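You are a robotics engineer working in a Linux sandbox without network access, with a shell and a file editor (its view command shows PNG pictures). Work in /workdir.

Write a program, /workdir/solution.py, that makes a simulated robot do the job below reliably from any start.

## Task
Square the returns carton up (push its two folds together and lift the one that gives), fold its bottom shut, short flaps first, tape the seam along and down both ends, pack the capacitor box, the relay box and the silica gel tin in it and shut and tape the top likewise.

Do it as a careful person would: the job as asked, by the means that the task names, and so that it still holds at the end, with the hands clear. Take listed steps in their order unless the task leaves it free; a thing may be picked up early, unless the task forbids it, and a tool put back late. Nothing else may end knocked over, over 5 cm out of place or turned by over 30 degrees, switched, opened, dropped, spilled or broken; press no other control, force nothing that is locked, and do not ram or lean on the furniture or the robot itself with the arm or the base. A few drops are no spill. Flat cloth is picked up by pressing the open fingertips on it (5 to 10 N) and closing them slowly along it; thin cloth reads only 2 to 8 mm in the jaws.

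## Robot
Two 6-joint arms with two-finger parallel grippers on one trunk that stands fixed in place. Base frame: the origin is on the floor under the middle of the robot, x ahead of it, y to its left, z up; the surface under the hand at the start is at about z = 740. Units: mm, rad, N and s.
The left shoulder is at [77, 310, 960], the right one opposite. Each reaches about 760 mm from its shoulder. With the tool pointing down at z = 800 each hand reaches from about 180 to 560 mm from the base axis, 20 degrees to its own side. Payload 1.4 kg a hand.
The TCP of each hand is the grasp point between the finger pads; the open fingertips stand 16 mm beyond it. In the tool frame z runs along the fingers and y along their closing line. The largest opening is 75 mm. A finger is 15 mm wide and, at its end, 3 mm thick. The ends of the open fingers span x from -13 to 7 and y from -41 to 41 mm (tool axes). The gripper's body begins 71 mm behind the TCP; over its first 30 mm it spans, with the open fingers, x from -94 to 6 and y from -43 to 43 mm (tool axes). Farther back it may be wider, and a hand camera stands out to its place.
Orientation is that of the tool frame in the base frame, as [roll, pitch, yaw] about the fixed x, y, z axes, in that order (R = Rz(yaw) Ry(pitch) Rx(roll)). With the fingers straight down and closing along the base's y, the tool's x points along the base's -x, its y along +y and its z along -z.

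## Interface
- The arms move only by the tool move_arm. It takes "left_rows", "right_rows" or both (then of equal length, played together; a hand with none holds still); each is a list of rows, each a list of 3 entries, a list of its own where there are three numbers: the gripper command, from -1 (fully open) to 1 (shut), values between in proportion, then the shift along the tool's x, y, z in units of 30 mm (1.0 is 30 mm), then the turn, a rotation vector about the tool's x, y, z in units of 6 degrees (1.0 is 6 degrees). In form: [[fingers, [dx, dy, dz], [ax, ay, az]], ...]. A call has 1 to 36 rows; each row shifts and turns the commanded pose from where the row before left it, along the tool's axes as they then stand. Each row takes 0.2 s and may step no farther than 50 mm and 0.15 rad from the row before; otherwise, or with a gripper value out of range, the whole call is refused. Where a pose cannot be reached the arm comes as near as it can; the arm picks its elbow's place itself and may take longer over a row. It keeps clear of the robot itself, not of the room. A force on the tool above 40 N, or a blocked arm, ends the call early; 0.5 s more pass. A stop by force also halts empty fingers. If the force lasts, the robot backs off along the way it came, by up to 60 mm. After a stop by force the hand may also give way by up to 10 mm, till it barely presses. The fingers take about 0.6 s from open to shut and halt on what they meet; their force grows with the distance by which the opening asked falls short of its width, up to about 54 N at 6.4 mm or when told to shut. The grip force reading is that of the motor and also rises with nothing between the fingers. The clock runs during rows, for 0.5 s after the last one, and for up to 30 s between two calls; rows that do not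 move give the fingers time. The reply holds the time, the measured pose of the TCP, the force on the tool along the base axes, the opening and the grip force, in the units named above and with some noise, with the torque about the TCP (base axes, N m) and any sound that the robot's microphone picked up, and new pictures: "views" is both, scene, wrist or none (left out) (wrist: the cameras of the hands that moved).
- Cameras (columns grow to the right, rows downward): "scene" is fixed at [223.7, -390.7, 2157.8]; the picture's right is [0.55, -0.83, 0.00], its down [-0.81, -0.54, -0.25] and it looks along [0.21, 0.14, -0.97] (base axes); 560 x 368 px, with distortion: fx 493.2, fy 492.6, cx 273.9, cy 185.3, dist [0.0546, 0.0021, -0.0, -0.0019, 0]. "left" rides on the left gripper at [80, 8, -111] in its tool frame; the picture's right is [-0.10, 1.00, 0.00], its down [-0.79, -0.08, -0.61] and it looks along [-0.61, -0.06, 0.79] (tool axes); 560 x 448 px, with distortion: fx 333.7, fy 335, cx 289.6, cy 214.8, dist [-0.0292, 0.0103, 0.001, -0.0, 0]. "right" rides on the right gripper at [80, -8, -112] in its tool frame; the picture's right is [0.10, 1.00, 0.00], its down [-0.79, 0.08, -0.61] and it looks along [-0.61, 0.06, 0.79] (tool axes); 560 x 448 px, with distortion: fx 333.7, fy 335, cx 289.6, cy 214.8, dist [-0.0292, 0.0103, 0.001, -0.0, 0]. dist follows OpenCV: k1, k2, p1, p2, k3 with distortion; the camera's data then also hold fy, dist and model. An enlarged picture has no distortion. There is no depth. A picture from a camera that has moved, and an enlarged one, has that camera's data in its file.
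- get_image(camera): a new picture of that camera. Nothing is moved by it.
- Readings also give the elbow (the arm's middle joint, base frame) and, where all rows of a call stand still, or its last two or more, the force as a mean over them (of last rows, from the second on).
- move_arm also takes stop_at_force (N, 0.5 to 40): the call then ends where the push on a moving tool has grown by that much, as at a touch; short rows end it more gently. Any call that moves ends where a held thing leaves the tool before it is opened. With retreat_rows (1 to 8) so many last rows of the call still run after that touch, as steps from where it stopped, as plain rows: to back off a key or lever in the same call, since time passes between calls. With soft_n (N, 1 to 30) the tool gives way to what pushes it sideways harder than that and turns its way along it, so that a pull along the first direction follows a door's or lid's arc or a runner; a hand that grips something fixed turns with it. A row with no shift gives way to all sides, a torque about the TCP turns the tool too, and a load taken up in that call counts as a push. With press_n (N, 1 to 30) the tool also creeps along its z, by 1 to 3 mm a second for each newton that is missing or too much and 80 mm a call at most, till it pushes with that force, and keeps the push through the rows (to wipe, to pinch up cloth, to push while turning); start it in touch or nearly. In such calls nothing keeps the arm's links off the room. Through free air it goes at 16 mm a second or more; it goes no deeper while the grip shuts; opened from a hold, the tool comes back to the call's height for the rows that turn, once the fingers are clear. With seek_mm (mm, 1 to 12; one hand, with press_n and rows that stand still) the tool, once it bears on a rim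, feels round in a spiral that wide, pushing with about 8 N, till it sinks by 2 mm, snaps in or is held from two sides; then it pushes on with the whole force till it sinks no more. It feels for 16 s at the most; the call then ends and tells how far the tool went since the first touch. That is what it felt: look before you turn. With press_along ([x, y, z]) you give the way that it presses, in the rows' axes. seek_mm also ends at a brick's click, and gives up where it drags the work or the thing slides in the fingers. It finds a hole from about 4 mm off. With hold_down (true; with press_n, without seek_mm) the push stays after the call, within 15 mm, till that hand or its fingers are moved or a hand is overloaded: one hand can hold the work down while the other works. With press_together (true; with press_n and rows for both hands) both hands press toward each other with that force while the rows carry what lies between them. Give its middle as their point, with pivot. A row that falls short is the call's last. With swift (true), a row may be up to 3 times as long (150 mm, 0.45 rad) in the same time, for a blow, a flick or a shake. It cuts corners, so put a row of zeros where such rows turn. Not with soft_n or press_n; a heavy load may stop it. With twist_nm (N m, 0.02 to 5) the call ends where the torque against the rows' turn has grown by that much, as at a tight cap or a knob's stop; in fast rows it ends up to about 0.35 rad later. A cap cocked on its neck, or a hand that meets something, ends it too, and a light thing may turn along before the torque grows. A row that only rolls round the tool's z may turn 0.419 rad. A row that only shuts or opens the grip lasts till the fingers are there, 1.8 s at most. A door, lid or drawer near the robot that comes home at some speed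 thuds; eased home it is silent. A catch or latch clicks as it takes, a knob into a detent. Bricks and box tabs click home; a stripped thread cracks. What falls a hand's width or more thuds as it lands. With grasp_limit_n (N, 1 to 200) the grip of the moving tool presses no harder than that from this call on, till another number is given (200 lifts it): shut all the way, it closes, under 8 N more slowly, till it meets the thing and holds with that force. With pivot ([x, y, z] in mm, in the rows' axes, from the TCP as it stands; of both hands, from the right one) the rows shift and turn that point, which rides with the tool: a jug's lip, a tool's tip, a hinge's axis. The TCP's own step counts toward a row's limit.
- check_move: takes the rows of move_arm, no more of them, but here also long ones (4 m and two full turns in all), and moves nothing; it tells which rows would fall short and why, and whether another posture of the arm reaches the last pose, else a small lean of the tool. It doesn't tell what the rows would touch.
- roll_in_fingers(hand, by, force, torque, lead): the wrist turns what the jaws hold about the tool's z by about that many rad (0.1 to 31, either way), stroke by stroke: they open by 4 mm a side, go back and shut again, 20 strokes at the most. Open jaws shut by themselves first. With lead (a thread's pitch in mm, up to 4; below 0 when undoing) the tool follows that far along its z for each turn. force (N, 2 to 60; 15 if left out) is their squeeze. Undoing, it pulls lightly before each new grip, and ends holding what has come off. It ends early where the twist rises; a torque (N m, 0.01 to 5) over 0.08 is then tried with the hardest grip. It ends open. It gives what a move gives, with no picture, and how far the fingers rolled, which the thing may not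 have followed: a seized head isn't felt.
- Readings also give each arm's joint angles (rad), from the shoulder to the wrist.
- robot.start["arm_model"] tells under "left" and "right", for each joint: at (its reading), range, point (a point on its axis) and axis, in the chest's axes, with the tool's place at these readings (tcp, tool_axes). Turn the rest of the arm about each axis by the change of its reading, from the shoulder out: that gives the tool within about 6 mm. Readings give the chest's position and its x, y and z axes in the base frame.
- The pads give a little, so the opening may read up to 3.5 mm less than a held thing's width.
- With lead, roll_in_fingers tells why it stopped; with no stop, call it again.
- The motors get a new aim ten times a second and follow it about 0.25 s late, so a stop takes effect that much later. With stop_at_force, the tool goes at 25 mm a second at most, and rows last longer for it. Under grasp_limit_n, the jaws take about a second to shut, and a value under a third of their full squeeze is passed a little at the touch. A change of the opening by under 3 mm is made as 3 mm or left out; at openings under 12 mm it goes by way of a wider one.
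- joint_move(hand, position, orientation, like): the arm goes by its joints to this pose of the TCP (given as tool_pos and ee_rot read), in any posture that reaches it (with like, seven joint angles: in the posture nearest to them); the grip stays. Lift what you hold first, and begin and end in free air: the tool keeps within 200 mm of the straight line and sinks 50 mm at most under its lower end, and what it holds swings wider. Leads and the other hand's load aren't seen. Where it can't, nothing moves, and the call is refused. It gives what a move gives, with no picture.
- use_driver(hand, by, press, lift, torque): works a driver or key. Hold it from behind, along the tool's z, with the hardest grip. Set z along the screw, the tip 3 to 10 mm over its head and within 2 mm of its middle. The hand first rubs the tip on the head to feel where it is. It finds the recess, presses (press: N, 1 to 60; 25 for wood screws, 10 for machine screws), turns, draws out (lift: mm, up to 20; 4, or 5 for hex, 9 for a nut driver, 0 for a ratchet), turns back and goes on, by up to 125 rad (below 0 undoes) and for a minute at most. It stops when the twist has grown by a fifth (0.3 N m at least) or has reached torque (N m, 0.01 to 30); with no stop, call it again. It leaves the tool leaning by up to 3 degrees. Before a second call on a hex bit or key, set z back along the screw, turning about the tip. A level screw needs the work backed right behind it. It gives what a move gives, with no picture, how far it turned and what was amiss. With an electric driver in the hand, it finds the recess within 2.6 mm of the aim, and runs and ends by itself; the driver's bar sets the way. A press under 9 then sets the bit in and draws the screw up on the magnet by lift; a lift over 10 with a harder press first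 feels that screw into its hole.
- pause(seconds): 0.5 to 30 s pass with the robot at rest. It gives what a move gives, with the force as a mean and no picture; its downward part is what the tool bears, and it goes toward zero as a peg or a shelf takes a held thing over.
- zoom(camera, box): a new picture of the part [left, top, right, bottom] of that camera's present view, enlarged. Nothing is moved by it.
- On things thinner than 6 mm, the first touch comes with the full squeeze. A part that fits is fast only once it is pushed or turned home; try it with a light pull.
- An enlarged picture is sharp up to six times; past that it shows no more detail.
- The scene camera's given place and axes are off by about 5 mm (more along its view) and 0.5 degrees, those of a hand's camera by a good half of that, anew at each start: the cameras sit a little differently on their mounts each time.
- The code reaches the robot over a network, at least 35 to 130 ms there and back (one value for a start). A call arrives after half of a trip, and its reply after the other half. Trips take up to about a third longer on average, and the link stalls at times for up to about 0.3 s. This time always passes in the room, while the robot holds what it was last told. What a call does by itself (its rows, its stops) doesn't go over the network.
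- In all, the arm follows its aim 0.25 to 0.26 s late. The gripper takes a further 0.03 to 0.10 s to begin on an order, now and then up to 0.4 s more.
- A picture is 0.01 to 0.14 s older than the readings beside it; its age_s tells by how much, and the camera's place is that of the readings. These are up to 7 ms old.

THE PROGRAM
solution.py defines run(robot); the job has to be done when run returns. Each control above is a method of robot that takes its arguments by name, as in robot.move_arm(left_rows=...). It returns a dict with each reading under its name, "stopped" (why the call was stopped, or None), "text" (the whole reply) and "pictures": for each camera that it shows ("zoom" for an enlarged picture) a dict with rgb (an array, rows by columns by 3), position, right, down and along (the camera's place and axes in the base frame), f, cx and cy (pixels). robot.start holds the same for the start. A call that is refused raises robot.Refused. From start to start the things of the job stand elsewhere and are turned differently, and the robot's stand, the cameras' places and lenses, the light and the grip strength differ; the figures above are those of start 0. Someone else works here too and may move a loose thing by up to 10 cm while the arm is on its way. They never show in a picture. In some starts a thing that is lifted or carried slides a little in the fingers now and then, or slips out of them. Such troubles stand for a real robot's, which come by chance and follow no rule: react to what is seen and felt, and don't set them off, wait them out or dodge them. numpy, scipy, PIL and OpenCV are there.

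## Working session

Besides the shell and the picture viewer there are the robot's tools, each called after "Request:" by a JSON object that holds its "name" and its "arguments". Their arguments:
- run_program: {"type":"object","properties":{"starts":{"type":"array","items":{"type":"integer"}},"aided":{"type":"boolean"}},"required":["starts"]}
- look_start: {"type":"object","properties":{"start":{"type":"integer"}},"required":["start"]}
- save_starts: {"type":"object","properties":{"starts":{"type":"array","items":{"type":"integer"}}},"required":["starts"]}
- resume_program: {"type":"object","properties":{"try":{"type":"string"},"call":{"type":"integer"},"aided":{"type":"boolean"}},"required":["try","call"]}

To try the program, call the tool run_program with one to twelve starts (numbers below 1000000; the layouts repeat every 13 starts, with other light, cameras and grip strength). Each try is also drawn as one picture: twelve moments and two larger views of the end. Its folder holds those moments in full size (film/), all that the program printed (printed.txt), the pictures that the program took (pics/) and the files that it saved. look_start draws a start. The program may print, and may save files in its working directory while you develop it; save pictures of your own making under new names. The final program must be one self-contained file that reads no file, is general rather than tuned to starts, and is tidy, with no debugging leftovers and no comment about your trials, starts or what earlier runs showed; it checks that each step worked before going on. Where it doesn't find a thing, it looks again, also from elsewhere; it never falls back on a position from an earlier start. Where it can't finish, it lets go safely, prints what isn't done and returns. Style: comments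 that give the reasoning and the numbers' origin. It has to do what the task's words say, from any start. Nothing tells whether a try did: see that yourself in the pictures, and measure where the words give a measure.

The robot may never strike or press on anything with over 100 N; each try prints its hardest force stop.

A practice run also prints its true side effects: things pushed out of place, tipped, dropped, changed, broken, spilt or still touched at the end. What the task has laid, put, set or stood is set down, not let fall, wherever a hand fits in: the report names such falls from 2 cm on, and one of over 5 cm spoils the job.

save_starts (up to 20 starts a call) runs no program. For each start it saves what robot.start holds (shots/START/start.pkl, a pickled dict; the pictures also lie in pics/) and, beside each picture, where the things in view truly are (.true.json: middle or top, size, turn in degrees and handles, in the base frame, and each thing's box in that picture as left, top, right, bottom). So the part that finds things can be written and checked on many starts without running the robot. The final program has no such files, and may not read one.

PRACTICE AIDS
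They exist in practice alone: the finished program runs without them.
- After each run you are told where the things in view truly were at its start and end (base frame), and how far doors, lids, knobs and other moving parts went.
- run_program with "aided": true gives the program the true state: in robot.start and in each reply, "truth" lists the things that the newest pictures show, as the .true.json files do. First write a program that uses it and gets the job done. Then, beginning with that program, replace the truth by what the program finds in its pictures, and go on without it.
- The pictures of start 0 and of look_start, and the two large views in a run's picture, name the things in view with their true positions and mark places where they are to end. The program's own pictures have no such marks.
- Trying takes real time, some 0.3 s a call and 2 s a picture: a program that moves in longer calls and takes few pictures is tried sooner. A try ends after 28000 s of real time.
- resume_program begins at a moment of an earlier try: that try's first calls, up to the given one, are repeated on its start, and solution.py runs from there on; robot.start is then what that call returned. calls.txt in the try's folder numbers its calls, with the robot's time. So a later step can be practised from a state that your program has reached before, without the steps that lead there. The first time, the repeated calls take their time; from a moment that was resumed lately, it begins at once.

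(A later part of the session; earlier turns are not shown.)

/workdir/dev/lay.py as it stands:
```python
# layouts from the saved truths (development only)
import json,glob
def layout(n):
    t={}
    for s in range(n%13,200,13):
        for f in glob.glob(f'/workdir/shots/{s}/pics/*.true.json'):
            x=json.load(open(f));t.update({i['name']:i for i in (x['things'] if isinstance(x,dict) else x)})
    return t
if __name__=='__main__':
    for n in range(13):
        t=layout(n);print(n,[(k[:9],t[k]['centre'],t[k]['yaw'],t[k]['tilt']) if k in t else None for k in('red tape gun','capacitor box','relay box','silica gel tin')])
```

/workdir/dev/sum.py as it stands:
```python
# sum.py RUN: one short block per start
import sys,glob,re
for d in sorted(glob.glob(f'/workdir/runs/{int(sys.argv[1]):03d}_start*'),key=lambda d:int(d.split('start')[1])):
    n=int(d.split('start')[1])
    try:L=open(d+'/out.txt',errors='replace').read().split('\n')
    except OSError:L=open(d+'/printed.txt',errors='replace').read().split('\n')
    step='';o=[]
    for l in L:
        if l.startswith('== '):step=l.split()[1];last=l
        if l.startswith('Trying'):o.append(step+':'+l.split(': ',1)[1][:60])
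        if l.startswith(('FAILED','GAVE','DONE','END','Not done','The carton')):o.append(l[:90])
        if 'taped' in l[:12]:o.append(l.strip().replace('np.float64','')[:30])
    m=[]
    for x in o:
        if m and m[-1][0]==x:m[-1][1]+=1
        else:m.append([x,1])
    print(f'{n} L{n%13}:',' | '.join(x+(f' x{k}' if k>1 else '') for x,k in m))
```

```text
truly, at the end (base frame, mm): returns carton middle [311.0, -361.0, 876.0], turned -15.0 degrees; capacitor box middle [573.0, 7.0, 769.0], turned 3.0 degrees; returns carton inside top [333.0, -277.0, 921.0], turned -15.0 degrees; relay box middle [480.0, 104.0, 766.0], turned -108.0 degrees; silica gel tin middle [401.0, 76.0, 771.0], turned 65.0 degrees; returns carton front bottom flap middle [310.0, -363.0, 970.0], turned to -3.1 degrees (shut 90.0, open 0.0); returns carton front top flap middle [311.0, -360.0, 783.0], turned to 0.7 degrees (shut 90.0, open 0.0); returns carton left wall middle [249.0, -263.0, 876.0], turned to 64.2 degrees (shut 90.0, open 0.0); returns carton left bottom flap middle [255.0, -268.0, 966.0], turned to 10.8 degrees (shut 90.0, open 0.0); returns carton left top flap middle [249.0, -263.0, 787.0], turned to -0.0 degrees (shut 90.0, open 0.0); returns carton right wall middle [484.0, -326.0, 876.0], turned to 64.2 degrees (shut 90.0, open 0.0); returns carton back wall middle [422.0, -228.0, 876.0], turned to 115.8 degrees (shut 90.0, open 0.0); returns carton right bottom flap middle [484.0, -326.0, 966.0], turned to 0.1 degrees (shut 90.0, open 0.0); returns carton back bottom flap middle [421.0, -230.0, 970.0], turned to 3.5 degrees (shut 90.0, open 0.0); returns carton right top flap middle [484.0, -326.0, 787.0], turned to -0.0 degrees (shut 90.0, open 0.0); returns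 carton back top flap middle [422.0, -228.0, 783.0], turned to 0.4 degrees (shut 90.0, open 0.0)
truly, parts that move: returns carton left bottom flap turns from 90 (shut) to 0 (open) degrees: 0 at the start, -18.5 to 29.7 on the way, 10.8 at the end; returns carton front bottom flap turns from 90 (shut) to 0 (open) degrees: 0 at the start, -6.6 to 0.1 on the way, -3.1 at the end; returns carton left wall turns from 90 (shut) to 0 (open) degrees: 2 at the start, 2 to 123.3 on the way, 64.2 at the end; returns carton back bottom flap turns from 90 (shut) to 0 (open) degrees: 0 at the start, -9.4 to 17.6 on the way, 3.5 at the end; returns carton back wall turns from 90 (shut) to 0 (open) degrees: 178 at the start, 56.7 to 178 on the way, 115.8 at the end; returns carton left top flap turns from 90 (shut) to 0 (open) degrees: 0 at the start, 0 to 0 on the way, -0 at the end; returns carton front top flap turns from 90 (shut) to 0 (open) degrees: 0 at the start, -0.8 to 6.5 on the way, 0.7 at the end; returns carton back top flap turns from 90 (shut) to 0 (open) degrees: 0 at the start, 0 to 1 on the way, 0.4 at the end

start 74: the program ran to its end; ended at 742 s after 380 calls; force stops 1, the hardest at 43 N; side effects: none; picture: runs/081_start74/film.png
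truly, at the start (base frame, mm): returns carton middle [453.0, -290.0, 742.0], turned -6.0 degrees; capacitor box middle [602.0, 11.0, 768.0], turned -33.0 degrees; returns carton inside top [448.0, -335.0, 828.0], turned -6.0 degrees; relay box middle [466.0, 74.0, 766.0], turned -95.0 degrees; silica gel tin middle [348.0, 63.0, 771.0], turned 110.0 degrees; returns carton left wall middle [418.0, -287.0, 749.0], turned to 2.0 degrees (shut 90.0, open 0.0); returns carton left top flap middle [427.0, -197.0, 749.0], turned to 0.0 degrees (shut 90.0, open 0.0); returns carton left bottom flap middle [409.0, -376.0, 749.0], turned to 0.0 degrees (shut 90.0, open 0.0); returns carton front top flap middle [462.0, -197.0, 742.0], turned to 0.0 degrees (shut 90.0, open 0.0); returns carton front bottom flap middle [444.0, -384.0, 742.0], turned to 0.0 degrees (shut 90.0, open 0.0); returns carton back wall middle [622.0, -307.0, 752.0], turned to 178.0 degrees (shut 90.0, open 0.0); returns board middle [464.0, 74.0, 744.0], turned -95.0 degrees; returns carton back top flap middle [631.0, -214.0, 752.0], turned to 0.0 degrees (shut 90.0, open 0.0); returns carton back bottom flap middle [613.0, -400.0, 752.0], turned to 0.0 degrees (shut 90.0, open 0.0)
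truly, at the end (base frame, mm): returns carton middle [361.0, -126.0, 876.0], turned -85.0 degrees; capacitor box middle [606.0, 19.0, 768.0], turned -33.0 degrees; returns carton inside top [447.0, -118.0, 921.0], turned -85.0 degrees; relay box middle [469.0, 80.0, 766.0], turned -93.0 degrees; silica gel tin middle [351.0, 65.0, 771.0], turned 111.0 degrees; returns carton right bottom flap middle [459.0, -237.0, 965.0], turned to 11.8 degrees (shut 90.0, open 0.0); returns carton right wall middle [459.0, -245.0, 876.0], turned to 85.7 degrees (shut 90.0, open 0.0); returns carton front bottom flap middle [360.0, -126.0, 970.0], turned to -1.3 degrees (shut 90.0, open 0.0); returns carton left bottom flap middle [437.0, -33.0, 953.0], turned to 45.3 degrees (shut 90.0, open 0.0); returns carton left wall middle [436.0, -3.0, 876.0], turned to 85.7 degrees (shut 90.0, open 0.0); returns carton right top flap middle [458.0, -247.0, 786.0], turned to -1.4 degrees (shut 90.0, open 0.0); returns carton front top flap middle [357.0, -126.0, 783.0], turned to -4.8 degrees (shut 90.0, open 0.0); returns board middle [467.0, 80.0, 744.0], turned -93.0 degrees; returns carton left top flap middle [436.0, -5.0, 786.0], turned to 2.4 degrees (shut 90.0, open 0.0); returns carton back bottom flap middle [534.0, -122.0, 970.0], turned to 0.8 degrees (shut 90.0, open 0.0); returns carton back wall middle [534.0, -122.0, 876.0], turned to 94.3 degrees (shut 90.0, open 0.0)
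truly, parts that move: returns carton left wall turns from 90 (shut) to 0 (open) degrees: 2 at the start, 2 to 127.2 on the way, 85.7 at the end; returns carton left top flap turns from 90 (shut) to 0 (open) degrees: 0 at the start, -0.1 to 4.4 on the way, 2.4 at the end; returns carton left bottom flap turns from 90 (shut) to 0 (open) degrees: 0 at the start, -19.9 to 85.5 on the way, 45.3 at the end; returns carton front top flap turns from 90 (shut) to 0 (open) degrees: 0 at the start, -15.6 to 5.8 on the way, -4.8 at the end; returns carton front bottom flap turns from 90 (shut) to 0 (open) degrees: 0 at the start, -6.3 to 2 on the way, -1.3 at the end; returns carton back wall turns from 90 (shut) to 0 (open) degrees: 178 at the start, 52.8 to 178 on the way, 94.3 at the end; returns carton back top flap turns from 90 (shut) to 0 (open) degrees: 0 at the start, -0.3 to 18.4 on the way, 8.4 at the end; returns carton back bottom flap turns from 90 (shut) to 0 (open) degrees: 0 at the start, -11 to 16.8 on the way, 0.8 at the end

start 75: the program ran to its end; ended at 444 s after 248 calls; force stops 2, the hardest at 41 N; side effects: none; picture: runs/081_start75/film.png
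truly, at the start (base frame, mm): returns carton middle [425.0, -95.0, 742.0], turned -68.0 degrees; capacitor box middle [579.0, 131.0, 769.0], turned 138.0 degrees; returns carton inside top [383.0, -112.0, 828.0], turned -68.0 degrees; relay box middle [448.0, 200.0, 766.0], turned -92.0 degrees; silica gel tin middle [369.0, 128.0, 771.0], turned -112.0 degrees; returns carton left bottom flap middle [328.0, -96.0, 749.0], turned to 0.0 degrees (shut 90.0, open 0.0); returns carton front bottom flap middle [337.0, -130.0, 742.0], turned to 0.0 degrees (shut 90.0, open 0.0); returns carton left wall middle [412.0, -63.0, 749.0], turned to 2.0 degrees (shut 90.0, open 0.0); returns carton back bottom flap middle [400.0, -288.0, 752.0], turned to 0.0 degrees (shut 90.0, open 0.0); returns carton back wall middle [487.0, -253.0, 752.0], turned to 178.0 degrees (shut 90.0, open 0.0); returns carton left top flap middle [495.0, -30.0, 749.0], turned to 0.0 degrees (shut 90.0, open 0.0); returns carton front top flap middle [512.0, -61.0, 742.0], turned to 0.0 degrees (shut 90.0, open 0.0); returns carton back top flap middle [574.0, -219.0, 752.0], turned to 0.0 degrees (shut 90.0, open 0.0); returns board middle [446.0, 200.0, 744.0], turned -92.0 degrees
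truly, at the end (base frame, mm): returns carton middle [340.0, -302.0, 876.0], turned -9.0 degrees; capacitor box middle [579.0, 131.0, 769.0], turned 138.0 degrees; returns carton inside top [354.0, -216.0, 921.0], turned -9.0 degrees; relay box middle [448.0, 200.0, 766.0], turned -92.0 degrees; silica gel tin middle [369.0, 128.0, 771.0], turned -112.0 degrees; returns carton front bottom flap middle [340.0, -301.0, 970.0], turned to 0.3 degrees (shut 90.0, open 0.0); returns carton left wall middle [269.0, -210.0, 876.0], turned to 64.1 degrees (shut 90.0, open 0.0); returns carton front top flap middle [340.0, -302.0, 783.0], turned to 0.0 degrees (shut 90.0, open 0.0); returns carton left bottom flap middle [268.0, -209.0, 966.0], turned to -1.6 degrees (shut 90.0, open 0.0); returns carton left top flap middle [270.0, -210.0, 786.0], turned to 0.6 degrees (shut 90.0, open 0.0); returns carton back wall middle [439.0, -159.0, 876.0], turned to 115.9 degrees (shut 90.0, open 0.0); returns carton right wall middle [509.0, -251.0, 876.0], turned to 64.1 degrees (shut 90.0, open 0.0); returns carton back bottom flap middle [438.0, -162.0, 970.0], turned to 4.2 degrees (shut 90.0, open 0.0); returns carton right bottom flap middle [510.0, -251.0, 966.0], turned to -0.7 degrees (shut 90.0, open 0.0); returns carton back top flap middle [438.0, -162.0, 783.0], turned to 4.0 degrees (shut 90.0, open 0.0); returns carton right top flap middle [510.0, -252.0, 786.0], turned to -0.6 degrees (shut 90.0, open 0.0)
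truly, parts that move: returns carton left bottom flap turns from 90 (shut) to 0 (open) degrees: 0 at the start, -18.1 to 2.4 on the way, -1.6 at the end; returns carton front bottom flap turns from 90 (shut) to 0 (open) degrees: 0 at the start, 0 to 0.3 on the way, 0.3 at the end; returns carton left wall turns from 90 (shut) to 0 (open) degrees: 2 at the start, 2 to 127.7 on the way, 64.1 at the end; returns carton back bottom flap turns from 90 (shut) to 0 (open) degrees: 0 at the start, -10.9 to 17.9 on the way, 4.2 at the end; returns carton back wall turns from 90 (shut) to 0 (open) degrees: 178 at the start, 52.3 to 178 on the way, 115.9 at the end; returns carton left top flap turns from 90 (shut) to 0 (open) degrees: 0 at the start, 0 to 2.8 on the way, 0.6 at the end; returns carton front top flap turns from 90 (shut) to 0 (open) degrees: 0 at the start, -1.1 to 6.9 on the way, 0 at the end; returns carton back top flap turns from 90 (shut) to 0 (open) degrees: 0 at the start, -0.1 to 4.3 on the way, 4 at the end

start 77: the program ran to its end; ended at 427 s after 217 calls; force stops 0; side effects: w gun was pushed out of place; picture: runs/081_start77/film.png
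truly, at the start (base frame, mm): capacitor box middle [714.0, 235.0, 765.0], turned -141.0 degrees; returns carton inside top [435.0, -142.0, 828.0], turned -91.0 degrees; relay box middle [562.0, 145.0, 766.0], turned -66.0 degrees; silica gel tin middle [528.0, 26.0, 768.0], turned 131.0 degrees; returns carton front bottom flap middle [386.0, -141.0, 742.0], turned to 0.0 degrees (shut 90.0, open 0.0); returns carton left bottom flap middle [390.0, -106.0, 749.0], turned to 0.0 degrees (shut 90.0, open 0.0); returns carton back bottom flap middle [384.0, -311.0, 752.0], turned to 0.0 degrees (shut 90.0, open 0.0); returns carton left wall middle [480.0, -107.0, 749.0], turned to 2.0 degrees (shut 90.0, open 0.0); returns carton back wall middle [478.0, -312.0, 752.0], turned to 178.0 degrees (shut 90.0, open 0.0); returns carton left top flap middle [570.0, -108.0, 749.0], turned to 0.0 degrees (shut 90.0, open 0.0); returns carton front top flap middle [573.0, -143.0, 742.0], turned to 0.0 degrees (shut 90.0, open 0.0); returns carton back top flap middle [571.0, -313.0, 752.0], turned to 0.0 degrees (shut 90.0, open 0.0)
truly, at the end (base frame, mm): returns carton middle [375.0, -240.0, 876.0], turned -47.0 degrees; capacitor box middle [714.0, 235.0, 765.0], turned -141.0 degrees; returns carton inside top [439.0, -181.0, 921.0], turned -47.0 degrees; relay box middle [562.0, 146.0, 766.0], turned -67.0 degrees; silica gel tin middle [532.0, 38.0, 771.0], turned 135.0 degrees; red tape gun middle [637.0, -598.0, 769.0], turned -4.0 degrees; returns carton left wall middle [357.0, -93.0, 876.0], turned to 88.8 degrees (shut 90.0, open 0.0); returns board middle [560.0, 145.0, 744.0], turned -67.0 degrees; returns carton left bottom flap middle [386.0, -125.0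, 924.0], turned to 88.3 degrees (shut 90.0, open 0.0); returns carton right wall middle [523.0, -271.0, 876.0], turned to 88.8 degrees (shut 90.0, open 0.0); returns carton back bottom flap middle [491.0, -137.0, 966.0], turned to 25.9 degrees (shut 90.0, open 0.0); returns carton back wall middle [505.0, -124.0, 876.0], turned to 91.2 degrees (shut 90.0, open 0.0); returns carton left top flap middle [357.0, -93.0, 787.0], turned to -0.1 degrees (shut 90.0, open 0.0); returns carton right bottom flap middle [494.0, -239.0, 926.0], turned to 86.6 degrees (shut 90.0, open 0.0); returns carton front bottom flap middle [400.0, -217.0, 953.0], turned to 52.5 degrees (shut 90.0, open 0.0)
truly, parts that move: returns carton front bottom flap turns from 90 (shut) to 0 (open) degrees: 0 at the start, -1.5 to 90.3 on the way, 52.5 at the end; returns carton left bottom flap turns from 90 (shut) to 0 (open) degrees: 0 at the start, -20.8 to 123.7 on the way, 88.3 at the end; returns carton back bottom flap turns from 90 (shut) to 0 (open) degrees: 0 at the start, -12.5 to 59.7 on the way, 25.9 at the end; returns carton left wall turns from 90 (shut) to 0 (open) degrees: 2 at the start, 2 to 124.2 on the way, 88.8 at the end; returns carton back wall turns from 90 (shut) to 0 (open) degrees: 178 at the start, 55.8 to 178 on the way, 91.2 at the end; returns carton left top flap turns from 90 (shut) to 0 (open) degrees: 0 at the start, -0.1 to 0 on the way, -0.1 at the end; returns carton front top flap turns from 90 (shut) to 0 (open) degrees: 0 at the start, -1.1 to 5.5 on the way, 1.2 at the end; returns carton back top flap turns from 90 (shut) to 0 (open) degrees: 0 at the start, -0.6 to 7.8 on the way, 0.3 at the end
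```

```bash
cd /workdir; python3 dev/sum.py 081 | cut -c1-220 | head -150
```

```text
65 L0: 1:the carton's fold did not give. x5 | GAVE UP open the carton | END t=358
66 L1: 1:the carton's fold did not give. x2 | 2:a flap is not in the jaws. | 3:the carton does not stay square. x2 | 7:the flaps do not go flat. x5 | GAVE UP tape the bottom | END t=885
67 L2: 2:an arm was stopped on its way. x5 | GAVE UP stand it up | END t=189
68 L3: 3:the carton does not stay square. x2 | 4:a short flap is blocked. x5 | GAVE UP fold the bottom's short flaps | END t=495
69 L4: 2:an arm was stopped on its way. x5 | GAVE UP stand it up | END t=206
70 L5: 4:a short flap is blocked. | 4:the carton could not be brought to where the hands can work  x4 | GAVE UP fold the bottom's short flaps | END t=569
71 L6: 2:the carton has been moved. | 5:an arm was stopped on its way. | 7:the roller has lost its way on the carton. | 7:the carton could not be brought to where the hands can work  | 7:the roller has lost its way on th
72 L7: 3:the carton does not stay square. | 4:the carton could not be brought to where the hands can work  x5 | GAVE UP fold the bottom's short flaps | END t=738
73 L8: 4:a short flap is blocked. | 4:the carton could not be brought to where the hands can work  x4 | GAVE UP fold the bottom's short flaps | END t=557
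74 L9: 3:the carton does not stay square. | 4:a short flap is blocked. | 4:a short flap stands open. | 4:the carton could not be brought to where the hands can work  | 4:a short flap stands open. x2 | GAVE UP fold the bo
75 L10: 4:a short flap is blocked. x2 | 4:the carton is not in the shape that it should have. | 4:the carton could not be brought to where the hands can work  x2 | GAVE UP fold the bottom's short flaps | END t=444
77 L12: 7:the tape gun is not in the hand. x5 | GAVE UP tape the bottom | END t=427
```

```bash
cd /workdir; cat dev/har.py | head -150; cat dev/sum.py
```

```text
# development harness for the real program: logging, pictures, truth comparison, checkpoints
from dbg import *
import dbg,time,traceback
from lay import layout
class Counter:
    def __init__(s,robot,n=0):s.robot,s.n,s.start=robot,n,robot.start;s.Refused=getattr(robot,'Refused',RuntimeError)
    def __getattr__(s,k):
        f=getattr(s.robot,k)
        def g(**a):s.n+=1;return f(**a)
        return g
WATCH=set();J=[None];NP=[0];VERB=[1]
def pic(view,name,things=(),marks=()):
    im=view.rgb[:,:,::-1].copy()
    if view.hidden.any():
        m=view.hidden.astype(np.uint8);im[cv2.dilate(m,np.ones((3,3)))>m]=(255,255,0)
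    for th in things:
        m=view.drawn(th.outline() if hasattr(th,'outline') else [th.top+th.rim()[0]]);im[cv2.dilate(m,np.ones((3,3)))>m]=(255,0,0)
    for p in marks:cv2.circle(im,np.int32(view.pixels(p)).tolist(),3,(0,0,255),-1)
    NP[0]+=1;f=f'v{NP[0]:03d}_{name}';cv2.imwrite(f+'.jpg',im);pickle.dump(view,open(f+'.pkl','wb'));return f
def desc(c):
    if isinstance(c,Carton):return f'C({c.x:.0f},{c.y:.0f},y{c.yaw:.0f},p{c.pitch:.0f},s{c.skew:.0f})'
    if isinstance(c,Gun):return f'G({c.x:.0f},{c.y:.0f},y{c.yaw:.0f})'
    if isinstance(c,Good):return f'{c.name[:3]}({np.round(c.top).astype(int)},y{c.yaw:.0f})'
    return str(c)
def tstate(tag=''):
    a=J[0].arms
    if MOCK:return
    t=truth(a);o=[]
    for n,x in sorted(t.items()):
        if 'now' in x:
            if abs(x['now'])>=4 and n!='back wall' and not(n=='right wall' and 'left wall' in t):o.append(''.join(w[0] for w in n.replace('back','k').split()).upper()+f"={x['now']:.0f}")
        elif n=='carton':
            o.append(f"{np.array(x['centre']).astype(int)} y{x['yaw']+90:.0f} t{x['tilt']}")
            th=t['left wall']['now'] if 'left wall' in t else t['right wall']['now'] if 'right wall' in t else 180-t['back wall']['now'] if 'back wall' in t else 90
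            u=turn(Z,x['yaw']*DEG)@X;v=np.cross(Z,u);c=vec(*x['centre'])
            if x['tilt']<20:o.append(f"mid={np.round(c+85*np.cos(th*DEG)*u)[:2]}")
            else:
                e=85*np.cos(th*DEG)*u+87*np.sin(th*DEG)*v;e2=85*np.cos(th*DEG)*u-87*np.sin(th*DEG)*v;m=J[0].carton.middle
                o.append(f"mid={np.round(min(c+e,c+e2,key=lambda p:np.linalg.norm((p-m)[:2])))[:2]}")
        elif n in Good.SIZES and (J[0].carton.under==SHUT or tag=='end'):o.append(f"{n[:3]}{np.array(x['centre']).astype(int)}y{x['yaw']:.0f}t{x['tilt']}")
        elif 'tape' in n and 'gun' not in n:o.append(str(x))
        elif 'gun' in n and isinstance(J[0].held.get('right',[0])[0],Gun):o.append(f"gun{np.round((vec(*x['centre'])-J[0].carton.at(0,0,J[0].carton.top()))@J[0].carton.frame)} y{x['yaw']:.0f} t{x['tilt']}")
    if t:print('   T',tag,*o)
    return t
_fit=fit_outline;LAST=[None]
def fit2(view,mask,guess,steps):
    r=_fit(view,mask,guess,steps)
    if LAST[0] is not view:print('   fit',pic(view,'fit',[r[0]]),desc(r[0]),f'{r[1]:.3f}')
    LAST[0]=view;return r
dbg.fit_outline=fit2
_rim=match_rim
def rim2(view,guess,reach,*a,**k):
    r=_rim(view,guess,reach,*a,**k)
    if reach<200:print('   rim',pic(view,'rim',[r[0]]),desc(r[0]),f'{r[1]:.2f}')
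    return r
dbg.match_rim=rim2
def traced(cls,name,after=None):
    f=getattr(cls,name)
    def g(s,*a,**k):
        r=f(s,*a,**k)
        if after:after(s,r,a)
        return r
    setattr(cls,name,g)
if MOCK:
    Eyes.carton=lambda s,g,o,**k:(g[0].but(skew=float(os.environ.get('SK',70))) if g[0].skew==75 else g[0],0.,None);dbg.is_folded=lambda *a:True;dbg.pitch_of=lambda v,c:c.pitch;dbg.seam_taped=lambda *a:np.ones(3);dbg.tape_along=lambda *a:[1];_r2=rim2;dbg.match_rim=lambda v,g,reach,*a:(g,1.) if reach==45 else _r2(v,g,reach,*a);traced(Bench,'survey',lambda s,r,a:setattr(Table,'update',lambda *a:None));Bench.still_there=lambda s:True;Eyes.off_seam=lambda *a:0;Job.mind_gun=lambda s:0;Job.mind_flaps=lambda *s:0;Bench.find_gun=lambda s:setattr(s,'gun',s.gun or Gun(496,-468,-12));_f2=fit2;dbg.fit_outline=lambda v,m,g,st:(g,0.) if isinstance(g,Gun) else _f2(v,m,g,st)
traced(Bench,'look',lambda s,r,a:(print(f'  look t={s.arms.reading["clock"]:.0f}',desc(s.carton)),tstate()))
traced(Bench,'plan_shove',lambda s,r,a:print('  shove',desc(a[0]),'->',desc(r[1][-1]),[(g[0].round(),g[2][:,2].round(1)) for g in r[0].values()]))
traced(Eyes,'line_up',lambda s,r,a:print('  lineup',r))
dbg.DEBUG=lambda v,*m:pic(v,'tip',marks=m)
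dbg.PINCH=PINCH=[30]
def SNAP(j,cam='scene',things=(),marks=(),r=260):
    if MOCK:return
    v=j.eyes.around(j.carton.at(0,0,180),r) if cam=='scene' else j.eyes.from_hand(cam)
    v.hidden[:]=False;print('   snap',pic(v,cam,things,marks));return v
dbg.SNAP=SNAP
def _mv(s,r,a):
    if sys._getframe(2).f_code.co_name=="go":return tstate() if "go" in WATCH else None
    if VERB[0]:one(s,f'  {sys._getframe(2).f_code.co_name}:{sys._getframe(2).f_lineno}'+('' if r in(True,None) else ' STOP'),list(a[0]) if isinstance(a[0],dict) else HANDS)
    if VERB[0]>1 or sys._getframe(2).f_code.co_name in WATCH:tstate()
traced(Arms,'land',lambda s,r,a:print('   land',a[0],round(r)))
for n in('move','fingers'):traced(Arms,n,_mv)
def find_ck(st):
    best=None
    for f in glob.glob('/workdir/runs/*/ck_*.idx'):
        v=np.loadtxt(f);d=abs(v[0]-st['clock'])*.3+np.abs(v[1:]-np.r_[st['left_tool_pos'],st['right_tool_pos']]).max()
        if best is None or d<best[0]:best=d,f
    print('ck',best);return best[1][:-3]+'pkl'
def go(robot,verb=1,first=None,last=None,extra=()):
    """runs the job's steps with checkpoints; resumes at the checkpoint named in dev/resume.txt"""
    quiet();VERB[0]=verb;r=Counter(robot);k0=0
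    if robot.start['clock']>1 or MOCK and os.environ.get('CK'):
        f=os.environ.get('CK') or find_ck(robot.start)
        job,r.n,k0,NP[0]=pickle.load(open(f,'rb'));job.arms.robot=r;print('resumed',f,robot.start['clock'],job.arms.reading['clock'])
        for k,v in dict(held={},trial=0,gun_home=None).items():job.__dict__.setdefault(k,v)
        job.arms.__dict__.setdefault('unsure',set());job.table.__dict__.setdefault('near',MAP[job.table.edge,0,0])
        if MOCK:robot.r=dict(job.arms.reading);Table.update=lambda *a:None
        k0=dict(fold=3,flaps=4,tape=7,flip=8).get(k0,k0)
    else:job=Job(r)
    J[0]=job;t0=time.time()
    for i,(name,f) in enumerate(job.steps()):
        if i<(k0 if first is None else first):continue
        if i:
            job.arms.robot=None;rd=job.arms.reading;job.arms.reading={k:v for k,v in rd.items() if k not in('pictures','truth')}
            pickle.dump((job,r.n,i,NP[0]),open(f'ck_{i}.pkl','wb'));job.arms.robot=r
            np.savetxt(f'ck_{i}.idx',np.r_[rd['clock'],rd['left_tool_pos'],rd['right_tool_pos']])
        if last is not None and i>last:break
        print(f'== {i} {name} call={r.n} t={job.arms.reading["clock"]:.0f} real={time.time()-t0:.0f} cpu={time.process_time():.0f}')
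        try:ok=job.attempt(name,f)
        except Exception as e:
            print('FAILED',name,repr(e));traceback.print_exc(file=sys.stdout,limit=-3);ok=False
        if not ok:print('GAVE UP',name);tstate();job.attempt('stand back',job.stand_back);break
    else:job.stand_back();print('DONE')
    print('END t=%.0f'%job.arms.reading['clock']);tstate('end')
# sum.py RUN: one short block per start
import sys,glob,re
for d in sorted(glob.glob(f'/workdir/runs/{int(sys.argv[1]):03d}_start*'),key=lambda d:int(d.split('start')[1])):
    n=int(d.split('start')[1])
    try:L=open(d+'/out.txt',errors='replace').read().split('\n')
    except OSError:L=open(d+'/printed.txt',errors='replace').read().split('\n')
    step='';o=[]
    for l in L:
        if l.startswith('== '):step=l.split()[1];last=l
        if l.startswith('Trying'):o.append(step+':'+l.split(': ',1)[1][:60])
        if l.startswith(('FAILED','GAVE','DONE','END','Not done','The carton')):o.append(l[:90])
        if 'taped' in l[:12]:o.append(l.strip().replace('np.float64','')[:30])
    m=[]
    for x in o:
        if m and m[-1][0]==x:m[-1][1]+=1
        else:m.append([x,1])
    print(f'{n} L{n%13}:',' | '.join(x+(f' x{k}' if k>1 else '') for x,k in m))
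```

```bash
cd /workdir; ls runs/081_start65 | head -30; for s in 67 69; do sed -n '/^== 2 /,$p' runs/081_start$s/out.txt | head -14 | cut -c1-250; grep -n "out of reach" runs/081_start$s/*.txt | head -3 | cut -c1-600; done
```

```text
calls.txt
ck_1.idx
ck_1.pkl
film
film.png
log.pkl
out.txt
pics
printed.txt
solution.py
v001_fit.jpg
v001_fit.pkl
v002_rim.jpg
v002_rim.pkl
v003_rim.jpg
v003_rim.pkl
v004_rim.jpg
v004_rim.pkl
v005_tip.jpg
v005_tip.pkl
v006_tip.jpg
v006_tip.pkl
v007_fit.jpg
v007_fit.pkl
v008_fit.jpg
v008_fit.pkl
v009_fit.jpg
v009_fit.pkl
v010_fit.jpg
v010_fit.pkl
== 2 stand it up call=67 t=110 real=136 cpu=8
   grip right (0, -15, 1) 9.639509103574806 [ 450. -190.  876.]
   | right hand out of reach, approached as far as the arm can: row 25 (row 25: the arm would meet the robot's body; short by 13.0 mm and 0.052 rad)
Trying to stand it up: an arm was stopped on its way.
  back_off:29 t=120 | l [ 388  212 1036] e=[0 0 0] F=[ 0 -1  0]
  back_off:30 t=121 | l [ 388  212 1036] e=[0 0 0] F=[-1  0  0]
  back_off:29 t=122 | r [ 234 -196  997] e=[0 0 0] F=[1 0 1] w=55.9
  back_off:30 t=123 | r [ 234 -196  997] e=[0 0 0] F=[0 0 1] w=55.9
   fit v012_fit C(388,-176,y9,p0,s80) 0.008
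  look t=123 C(388,-176,y9,p0,s80)
   T  [ 386 -151  742] y9 t0 mid=[ 389. -170.] LW=77
   fit v013_fit G(524,-615,y22) 0.064
   grip right (0, -15, 1) 9.37932310682097 [ 450. -190.  876.]
   | right hand out of reach, approached as far as the arm can: row 16 (row 16: the arm would meet the robot's body; short by 18.0 mm and 0.122 rad)
runs/081_start67/out.txt:62:   | right hand out of reach, approached as far as the arm can: row 25 (row 25: the arm would meet the robot's body; short by 13.0 mm and 0.052 rad)
runs/081_start67/out.txt:73:   | right hand out of reach, approached as far as the arm can: row 16 (row 16: the arm would meet the robot's body; short by 18.0 mm and 0.122 rad)
runs/081_start67/out.txt:84:   | right hand out of reach, approached as far as the arm can: row 17 (row 17: the arm would meet the robot's body; short by 26.0 mm and 0.07 rad)
== 2 stand it up call=72 t=120 real=152 cpu=9
   grip right (60, 30, -1) 14.79130966724914 [ 438. -220.  876.]
   | right hand out of reach, approached as far as the arm can: row 13 (row 13: the arm would meet the robot's body; short by 3.0 mm and 0.017 rad)
Trying to stand it up: an arm was stopped on its way.
  back_off:29 t=125 | l [ 389  214 1038] e=[0 1 0] F=[ 0 -1 -1]
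  back_off:30 t=126 | l [ 389  214 1038] e=[0 1 1] F=[0 0 0]
  back_off:29 t=127 | r [ 247 -362  904] e=[1 1 0] F=[ 0 -2  0] w=56.3
   | right hand out of reach, approached as far as the arm can: row 1 (row 1: the arm would meet the robot's body; short by 9.0 mm and 0.0 rad)
  back_off:30 STOP t=128 | r [ 247 -362  904] e=[0 0 0] F=[ 0 -1 -1] w=56.3
   fit v014_fit C(395,-296,y10,p0,s70) 0.011
  look t=131 C(395,-296,y10,p0,s70)
   T  [ 386 -262  742] y10 t0 mid=[ 391. -292.] LW=69
   fit v015_fit G(442,-709,y9) 0.066
   grip right (60, 30, -1) 14.542309747586875 [ 438. -220.  876.]
runs/081_start69/out.txt:70:   | right hand out of reach, approached as far as the arm can: row 13 (row 13: the arm would meet the robot's body; short by 3.0 mm and 0.017 rad)
runs/081_start69/out.txt:75:   | right hand out of reach, approached as far as the arm can: row 1 (row 1: the arm would meet the robot's body; short by 9.0 mm and 0.0 rad)
runs/081_start69/out.txt:82:   | right hand out of reach, approached as far as the arm can: row 23 (row 23: the arm would meet the robot's body; short by 10.0 mm and 0.122 rad)
```

```bash
cd /workdir; for s in 68 70 73 75; do echo "--- $s"; sed -n '/^== 3 /,$p' runs/081_start$s/out.txt | grep -v "fit v" | head -30 | cut -c1-220; done
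```

```text
--- 68
== 3 square it up call=87 t=158 real=205 cpu=14
   grip (3, 0, -45, -1, -24) 22.167622349808482
   grip (1, 0, 30, 1, 0) 33.96766771646549
  take_flaps:103 t=166 | l [515 -56 980] e=[-1  0  1] F=[-3  1  0] w=56.6 | r [ 524 -294  976] e=[0 0 1] F=[1 0 0] w=55.7
  take_flaps:104 t=169 | l [519 -50 975] e=[ 3  6 -4] F=[-1  3  0] w=2.6 | r [ 523 -298  975] e=[-1 -3  0] F=[ 2 -2  2] w=2.6
  twist:137 t=174 | l [468 -55 978] e=[-5 11 -6] F=[-3  5  0] w=2.6 | r [ 462 -315  984] e=[13 -9  4] F=[-1 -2  0] w=2.6
   T  KBF=6 [ 383 -241  888] y-2 t88 mid=[ 461. -203.] LBF=-14 LW=118
  twist:139 t=192 | l [453 -59 975] e=[ 0 11 -4] F=[1 0 4] w=2.6 | r [ 481 -317  979] e=[ 9 -6  4] F=[ 1 -2  2] w=2.6
   T  KBF=6 [ 370 -209  884] y8 t90 mid=[ 457. -204.] LBF=-16 LW=86
  leave_flaps:113 t=194 | l [453 -68 977] e=[ 0  3 -1] F=[1 0 2] w=29.4 | r [ 474 -314  975] e=[ 3 -3  0] F=[0 0 0] w=29.4
  leave_flaps:114 t=196 | l [ 411  -58 1016] e=[1 0 0] F=[ 2 -2  1] w=29.4 | r [ 443 -314 1023] e=[ 1  0 -2] F=[0 0 0] w=29.4
  look t=198 C(456,-199,y8,p90,s77)
   T  KBF=6 [ 368 -193  876] y8 t90 mid=[ 455. -195.] LBF=-4 LW=80
Trying to square it up: the carton does not stay square.
  let_go:41 t=200 | l [312 233 984] e=[-2  1  0] F=[ 0  0 -1] w=44.5
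  back_off:29 t=201 | l [310 234 983] e=[-2  1  0] F=[ 0 -1  1] w=44.5
  back_off:30 t=202 | l [310 234 983] e=[-2  1  0] F=[ 2 -1  0] w=44.5
  let_go:41 t=204 | r [ 443 -313 1023] e=[ 1  0 -1] F=[2 0 0] w=44.5
  back_off:29 t=205 | r [ 443 -314 1023] e=[ 0 -1 -1] F=[0 1 0] w=44.5
  back_off:30 t=208 | r [ 443 -313 1082] e=[ 0  0 -2] F=[-1  0 -2] w=44.5
  look t=208 C(456,-200,y8,p90,s78)
   T  KBF=6 [ 368 -193  876] y8 t90 mid=[ 455. -195.] LBF=-4 LW=80
   grip (3, 0, -30, -1, -24) 15.075967464598477
   grip (1, 0, 30, 1, 0) 32.808939833201336
  take_flaps:103 t=220 | l [448 -84 976] e=[-2  1  0] F=[-1  1 -1] w=56.6 | r [ 484 -323  975] e=[ 0 -1  1] F=[0 0 1] w=56.6
  take_flaps:104 t=222 | l [448 -73 970] e=[-2 11 -5] F=[1 0 3] w=2.6 | r [ 485 -328  976] e=[ 1 -6  1] F=[ 1 -3  3] w=2.9
  twist:137 t=226 | l [465 -60 972] e=[-9 12 -8] F=[ 3 -3  2] w=2.6 | r [ 449 -317  981] e=[ 7 -6  1] F=[ 2 -2  1] w=2.6
   T  KBF=5 [ 377 -246  880] y-6 t89 mid=[ 452. -203.] LBF=-17 LW=127
  twist:139 t=244 | l [447 -61 970] e=[-4 11 -6] F=[0 2 0] w=2.6 | r [ 474 -317  976] e=[ 3 -6  2] F=[ 2 -3  2] w=2.6
   T  KBF=5 [ 363 -206  878] y7 t90 mid=[ 450. -200.] LBF=-20 LW=87
--- 70
== 3 square it up call=59 t=109 real=137 cpu=9
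   grip (3, 0, -30, -1, -24) 22.167622349808482
   grip (1, 0, 15, 1, 0) 34.77878517211992
  take_flaps:103 t=116 | l [432 -75 975] e=[-2  1  0] F=[-1  1  0] w=56.4 | r [ 454 -314  973] e=[1 0 1] F=[2 0 2] w=55.9
  take_flaps:104 t=118 | l [433 -71 972] e=[ 0  5 -3] F=[2 0 2] w=3.0 | r [ 454 -316  973] e=[ 2 -2  1] F=[-2 -1  0] w=2.8
  twist:137 t=122 | l [463 -63 973] e=[-9  5 -8] F=[-2  3 -2] w=2.8 | r [ 456 -308  980] e=[9 0 3] F=[-1  1 -1] w=2.8
   T  [ 374 -235  879] y-3 t87 mid=[ 452. -197.] LBF=-14 LW=120
  twist:139 t=141 | l [447 -68 972] e=[-3  4 -4] F=[0 0 2] w=2.8 | r [ 469 -315  974] e=[ 2 -4  2] F=[1 0 2] w=2.8
   T  [ 357 -204  877] y5 t90 mid=[ 444. -198.] LBF=-16 LW=89
  leave_flaps:113 t=143 | l [449 -72 975] e=[-1  0 -1] F=[-1  0  0] w=29.9 | r [ 470 -313  973] e=[ 2 -2  1] F=[1 0 0] w=29.7
  leave_flaps:114 t=144 | l [ 421  -56 1020] e=[ 1 -2 -2] F=[ 1 -1  1] w=29.9 | r [ 453 -315 1030] e=[ 0 -2  1] F=[-1  0  0] w=29.7
  look t=147 C(444,-198,y8,p90,s86)
   T  [ 355 -198  876] y6 t90 mid=[ 442. -193.] LW=87
== 4 fold the bottom's short flaps call=73 t=147 real=203 cpu=11
   grip {'left': array([ 0., 10., 40.]), 'right': array([ 0., 20., 20.])} {'left': array([75., 20., 30.]), 'right': array([90., 10., 30.])} [8, 10]
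   | stopped in row 35 (right hand): the force on the tool passed its limit at 40 N (the readings are from after the stop); the commanded pose is now the measured one
  fold_short_flaps:223 STOP t=159 | l [434 -76 926] e=[0 0 0] F=[1 1 4] | r [ 565 -322  987] e=[0 0 0] F=[-2 -3  7]
   T  KTF=6 [ 367 -219  876] y27 t90 mid=[ 452. -203.] FBF=-7 LBF=30 LW=73
Trying to fold the bottom's short flaps: a short flap is blocked.
  back_off:29 t=160 | l [433 -77 926] e=[ 0 -1 -1] F=[0 2 3]
  back_off:30 t=166 | l [ 382  -58 1028] e=[ 0 -5 -4] F=[ 0  0 -2]
  back_off:29 t=167 | r [ 548 -308  973] e=[-15  10 -13] F=[ 3 -3  4]
  back_off:30 t=170 | r [ 548 -310 1025] e=[-14   7 -21] F=[-2  1 -1]
  look t=176 C(445,-187,y29,p90,s71)
   T  KTF=5 [ 357 -192  876] y28 t90 mid=[ 443. -179.] FBF=-4 LBF=15 LW=70
  shove C(450,-190,y5,p90,s71) -> C(450,-190,y5,p90,s71) [(array([-124.,    0.,  151.]), array([ 0.8,  0. , -0.6])), (array([124.,   0., 151.]), array([-0.6,  0.7, -0.4]))]
  slide:185 t=190 | l [389 -83 900] e=[-1  1 -1] F=[0 1 0] | r [ 499 -284  896] e=[ 1 -2 -3] F=[ 2 -2  0]
  slide:203 t=192 | l [375 -59 900] e=[ 0 -1  0] F=[ 1 -2 -1] | r [ 513 -306  897] e=[0 2 2] F=[-1  1  0]
  look t=196 C(409,-207,y50,p90,s71)
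   T  [ 330 -235  876] y51 t90 mid=[ 409. -199.] FBF=-5 LBF=15 LW=63
--- 73
== 3 square it up call=60 t=113 real=138 cpu=10
   grip (3, 0, -30, -1, -24) 19.391986760508626
   grip (1, 0, 15, 1, 0) 34.749417112538445
  take_flaps:103 t=121 | l [431 -80 976] e=[-1 -1  0] F=[-1  1 -1] w=55.8 | r [ 433 -317  973] e=[-1  1  1] F=[0 1 0] w=56.3
  take_flaps:104 t=124 | l [434 -73 971] e=[ 2  7 -5] F=[-1  2  0] w=2.7 | r [ 431 -324  973] e=[-2 -6  0] F=[-1 -2  1] w=2.7
  twist:137 t=128 | l [462 -73 973] e=[-7 10 -7] F=[-2  3 -2] w=2.6 | r [ 443 -326  979] e=[ 6 -3  1] F=[ 0 -1  0] w=2.7
   T  [ 370 -249  880] y-5 t88 mid=[ 448. -211.] LBF=-16 LW=122
  twist:139 t=146 | l [447 -64 970] e=[-3  8 -5] F=[ 2 -1  2] w=2.6 | r [ 468 -317  973] e=[ 0 -5  0] F=[ 1 -2  2] w=2.7
   T  [ 361 -205  877] y6 t90 mid=[ 448. -198.] LBF=-18 LW=89
  leave_flaps:113 t=148 | l [450 -73 976] e=[0 0 0] F=[-1  1 -1] w=29.6 | r [ 468 -313  972] e=[ 1 -2  0] F=[-1  0 -1] w=29.8
  leave_flaps:114 t=150 | l [ 420  -56 1022] e=[ 1 -1  1] F=[-1  1 -2] w=29.6 | r [ 453 -314 1028] e=[ 1 -2  0] F=[-2  1 -2] w=29.8
  look t=152 C(448,-194,y7,p90,s86)
   T  [ 361 -199  876] y6 t90 mid=[ 448. -193.] LBF=-6 LW=88
== 4 fold the bottom's short flaps call=74 t=152 real=203 cpu=12
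   grip {'left': array([ 0., 10., 40.]), 'right': array([ 0., 20., 30.])} {'left': array([75., 20., 30.]), 'right': array([90., 10., 30.])} [8, 10]
   | stopped in row 36 (right hand): the force on the tool passed its limit at 40 N (the readings are from after the stop); the commanded pose is now the measured one
  fold_short_flaps:223 STOP t=165 | l [451 -67 928] e=[0 0 0] F=[1 3 3] | r [ 574 -323  982] e=[0 0 0] F=[-1 -4  8]
   T  [ 374 -218  876] y25 t90 mid=[ 460. -203.] FBF=-6 LBF=30 LW=75
Trying to fold the bottom's short flaps: a short flap is blocked.
  back_off:29 t=166 | l [450 -69 928] e=[-1 -1 -1] F=[1 3 4]
  back_off:30 t=172 | l [ 390  -54 1025] e=[-1 -5 -6] F=[ 2 -1  1]
  back_off:29 t=173 | r [ 572 -313  981] e=[-1  6  0] F=[ 2 -3  7]
  back_off:30 t=176 | r [ 556 -310 1020] e=[-15   9 -21] F=[-2  1  0]
  look t=183 C(448,-190,y26,p90,s77)
   T  [ 362 -207  876] y26 t90 mid=[ 446. -186.] LBF=15 LW=78
  shove C(450,-190,y5,p90,s77) -> C(450,-190,y5,p90,s77) [(array([-124.,    0.,  151.]), array([ 0.8,  0. , -0.6])), (array([124.,   0., 151.]), array([-0.6,  0.7, -0.4]))]
  slide:185 t=200 | l [397 -83 899] e=[-1  2 -1] F=[-2  2  0] | r [ 496 -291  897] e=[ 1 -4 -3] F=[ 2 -2  0]
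  slide:203 t=202 | l [384 -57 899] e=[0 0 0] F=[ 2 -1  0] | r [ 508 -315  897] e=[-1  1  1] F=[-1  2  0]
  look t=205 C(421,-199,y41,p90,s77)
   T  [ 338 -225  876] y41 t90 mid=[ 420. -197.] LBF=15 LW=68
--- 75
== 3 square it up call=79 t=139 real=175 cpu=12
   grip (3, 0, -30, -1, -24) 22.167622349808482
   grip (1, 0, 15, 1, 0) 34.80550667158387
  take_flaps:103 t=146 | l [432 -76 975] e=[-1  1 -1] F=[0 1 1] w=56.6 | r [ 449 -314  974] e=[0 0 2] F=[-1  0  0] w=56.8
  take_flaps:104 t=149 | l [433 -66 970] e=[ 1  9 -5] F=[1 2 1] w=2.8 | r [ 450 -322  973] e=[ 1 -8  1] F=[ 0 -2  1] w=2.8
  twist:137 t=152 | l [465 -58 973] e=[-7 10 -7] F=[ 1  1 -3] w=2.8 | r [ 451 -310  978] e=[ 5 -2  1] F=[1 0 1] w=2.8
   T  KBF=4 [ 372 -234  880] y-6 t89 mid=[ 450. -198.] LBF=-18 LW=121
  twist:139 t=170 | l [448 -62 970] e=[-2 10 -5] F=[0 2 0] w=2.5 | r [ 469 -317  973] e=[ 1 -5  0] F=[ 1 -1  2] w=2.8
   T  KBF=4 [ 361 -202  877] y4 t90 mid=[ 448. -198.] LBF=-18 LW=89
  leave_flaps:113 t=172 | l [450 -70 975] e=[-1  2 -1] F=[0 0 0] w=29.7 | r [ 468 -313  973] e=[ 0 -1  0] F=[-1 -1  0] w=29.7
  leave_flaps:114 t=173 | l [ 422  -56 1021] e=[ 2 -1 -1] F=[ 2 -2  0] w=29.7 | r [ 453 -314 1029] e=[ 1 -1  1] F=[-2  1 -1] w=29.7
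  look t=176 C(451,-192,y7,p90,s83)
   T  KBF=4 [ 362 -196  876] y5 t90 mid=[ 449. -193.] LBF=-6 LW=87
== 4 fold the bottom's short flaps call=93 t=176 real=233 cpu=14
   grip {'left': array([ 0., 10., 40.]), 'right': array([ 0., 20., 20.])} {'left': array([75., 20., 30.]), 'right': array([90., 10., 30.])} [6, 10]
   | stopped in row 28 (right hand): the force on the tool passed its limit at 41 N (the readings are from after the stop); the commanded pose is now the measured one
  fold_short_flaps:223 STOP t=187 | l [446 -65 933] e=[0 0 0] F=[0 2 2] | r [ 536 -330  980] e=[0 0 0] F=[ 0 -3  4]
   T  KBF=4 KTF=4 [ 389 -225  876] y12 t90 mid=[ 474. -207.] LW=90
Trying to fold the bottom's short flaps: a short flap is blocked.
  back_off:29 t=188 | l [446 -65 933] e=[0 0 0] F=[0 1 2]
  back_off:30 t=194 | l [ 404  -38 1037] e=[ 3 -4 -3] F=[1 0 0]
  back_off:29 t=195 | r [ 522 -313  971] e=[-10   9  -6] F=[0 0 1]
  back_off:30 t=198 | r [ 520 -314 1028] e=[-11   8 -10] F=[-2  0 -1]
  look t=202 C(464,-184,y12,p90,s88)
   T  KBF=4 [ 378 -202  876] y13 t90 mid=[ 463. -184.] LW=89
  shove C(450,-190,y5,p90,s88) -> C(450,-190,y5,p90,s88) [(array([-124.,    0.,  151.]), array([ 0.8,  0. , -0.6])), (array([124.,   0., 151.]), array([-0.7,  0.4, -0.6]))]
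  slide:185 t=217 | l [436 -65 895] e=[-2  5 -4] F=[-3  5  0] | r [ 490 -300  894] e=[ 3 -9 -7] F=[ 0 -4  0]
  slide:190 t=218 | l [436 -65 895] e=[-2  5 -4] F=[-2  5  0] | r [ 490 -300  894] e=[ 4 -9 -7] F=[ 1 -4 -1]
  slide:190 t=219 | l [434 -67 895] e=[-3  5 -4] F=[-5  5  1] | r [ 479 -304  893] e=[ 6 -9 -8] F=[ 2 -6  2]
  slide:190 t=220 | l [434 -69 894] e=[-2  6 -5] F=[-3  7  1] | r [ 462 -308  893] e=[  5 -10  -9] F=[ 2 -6  0]
```

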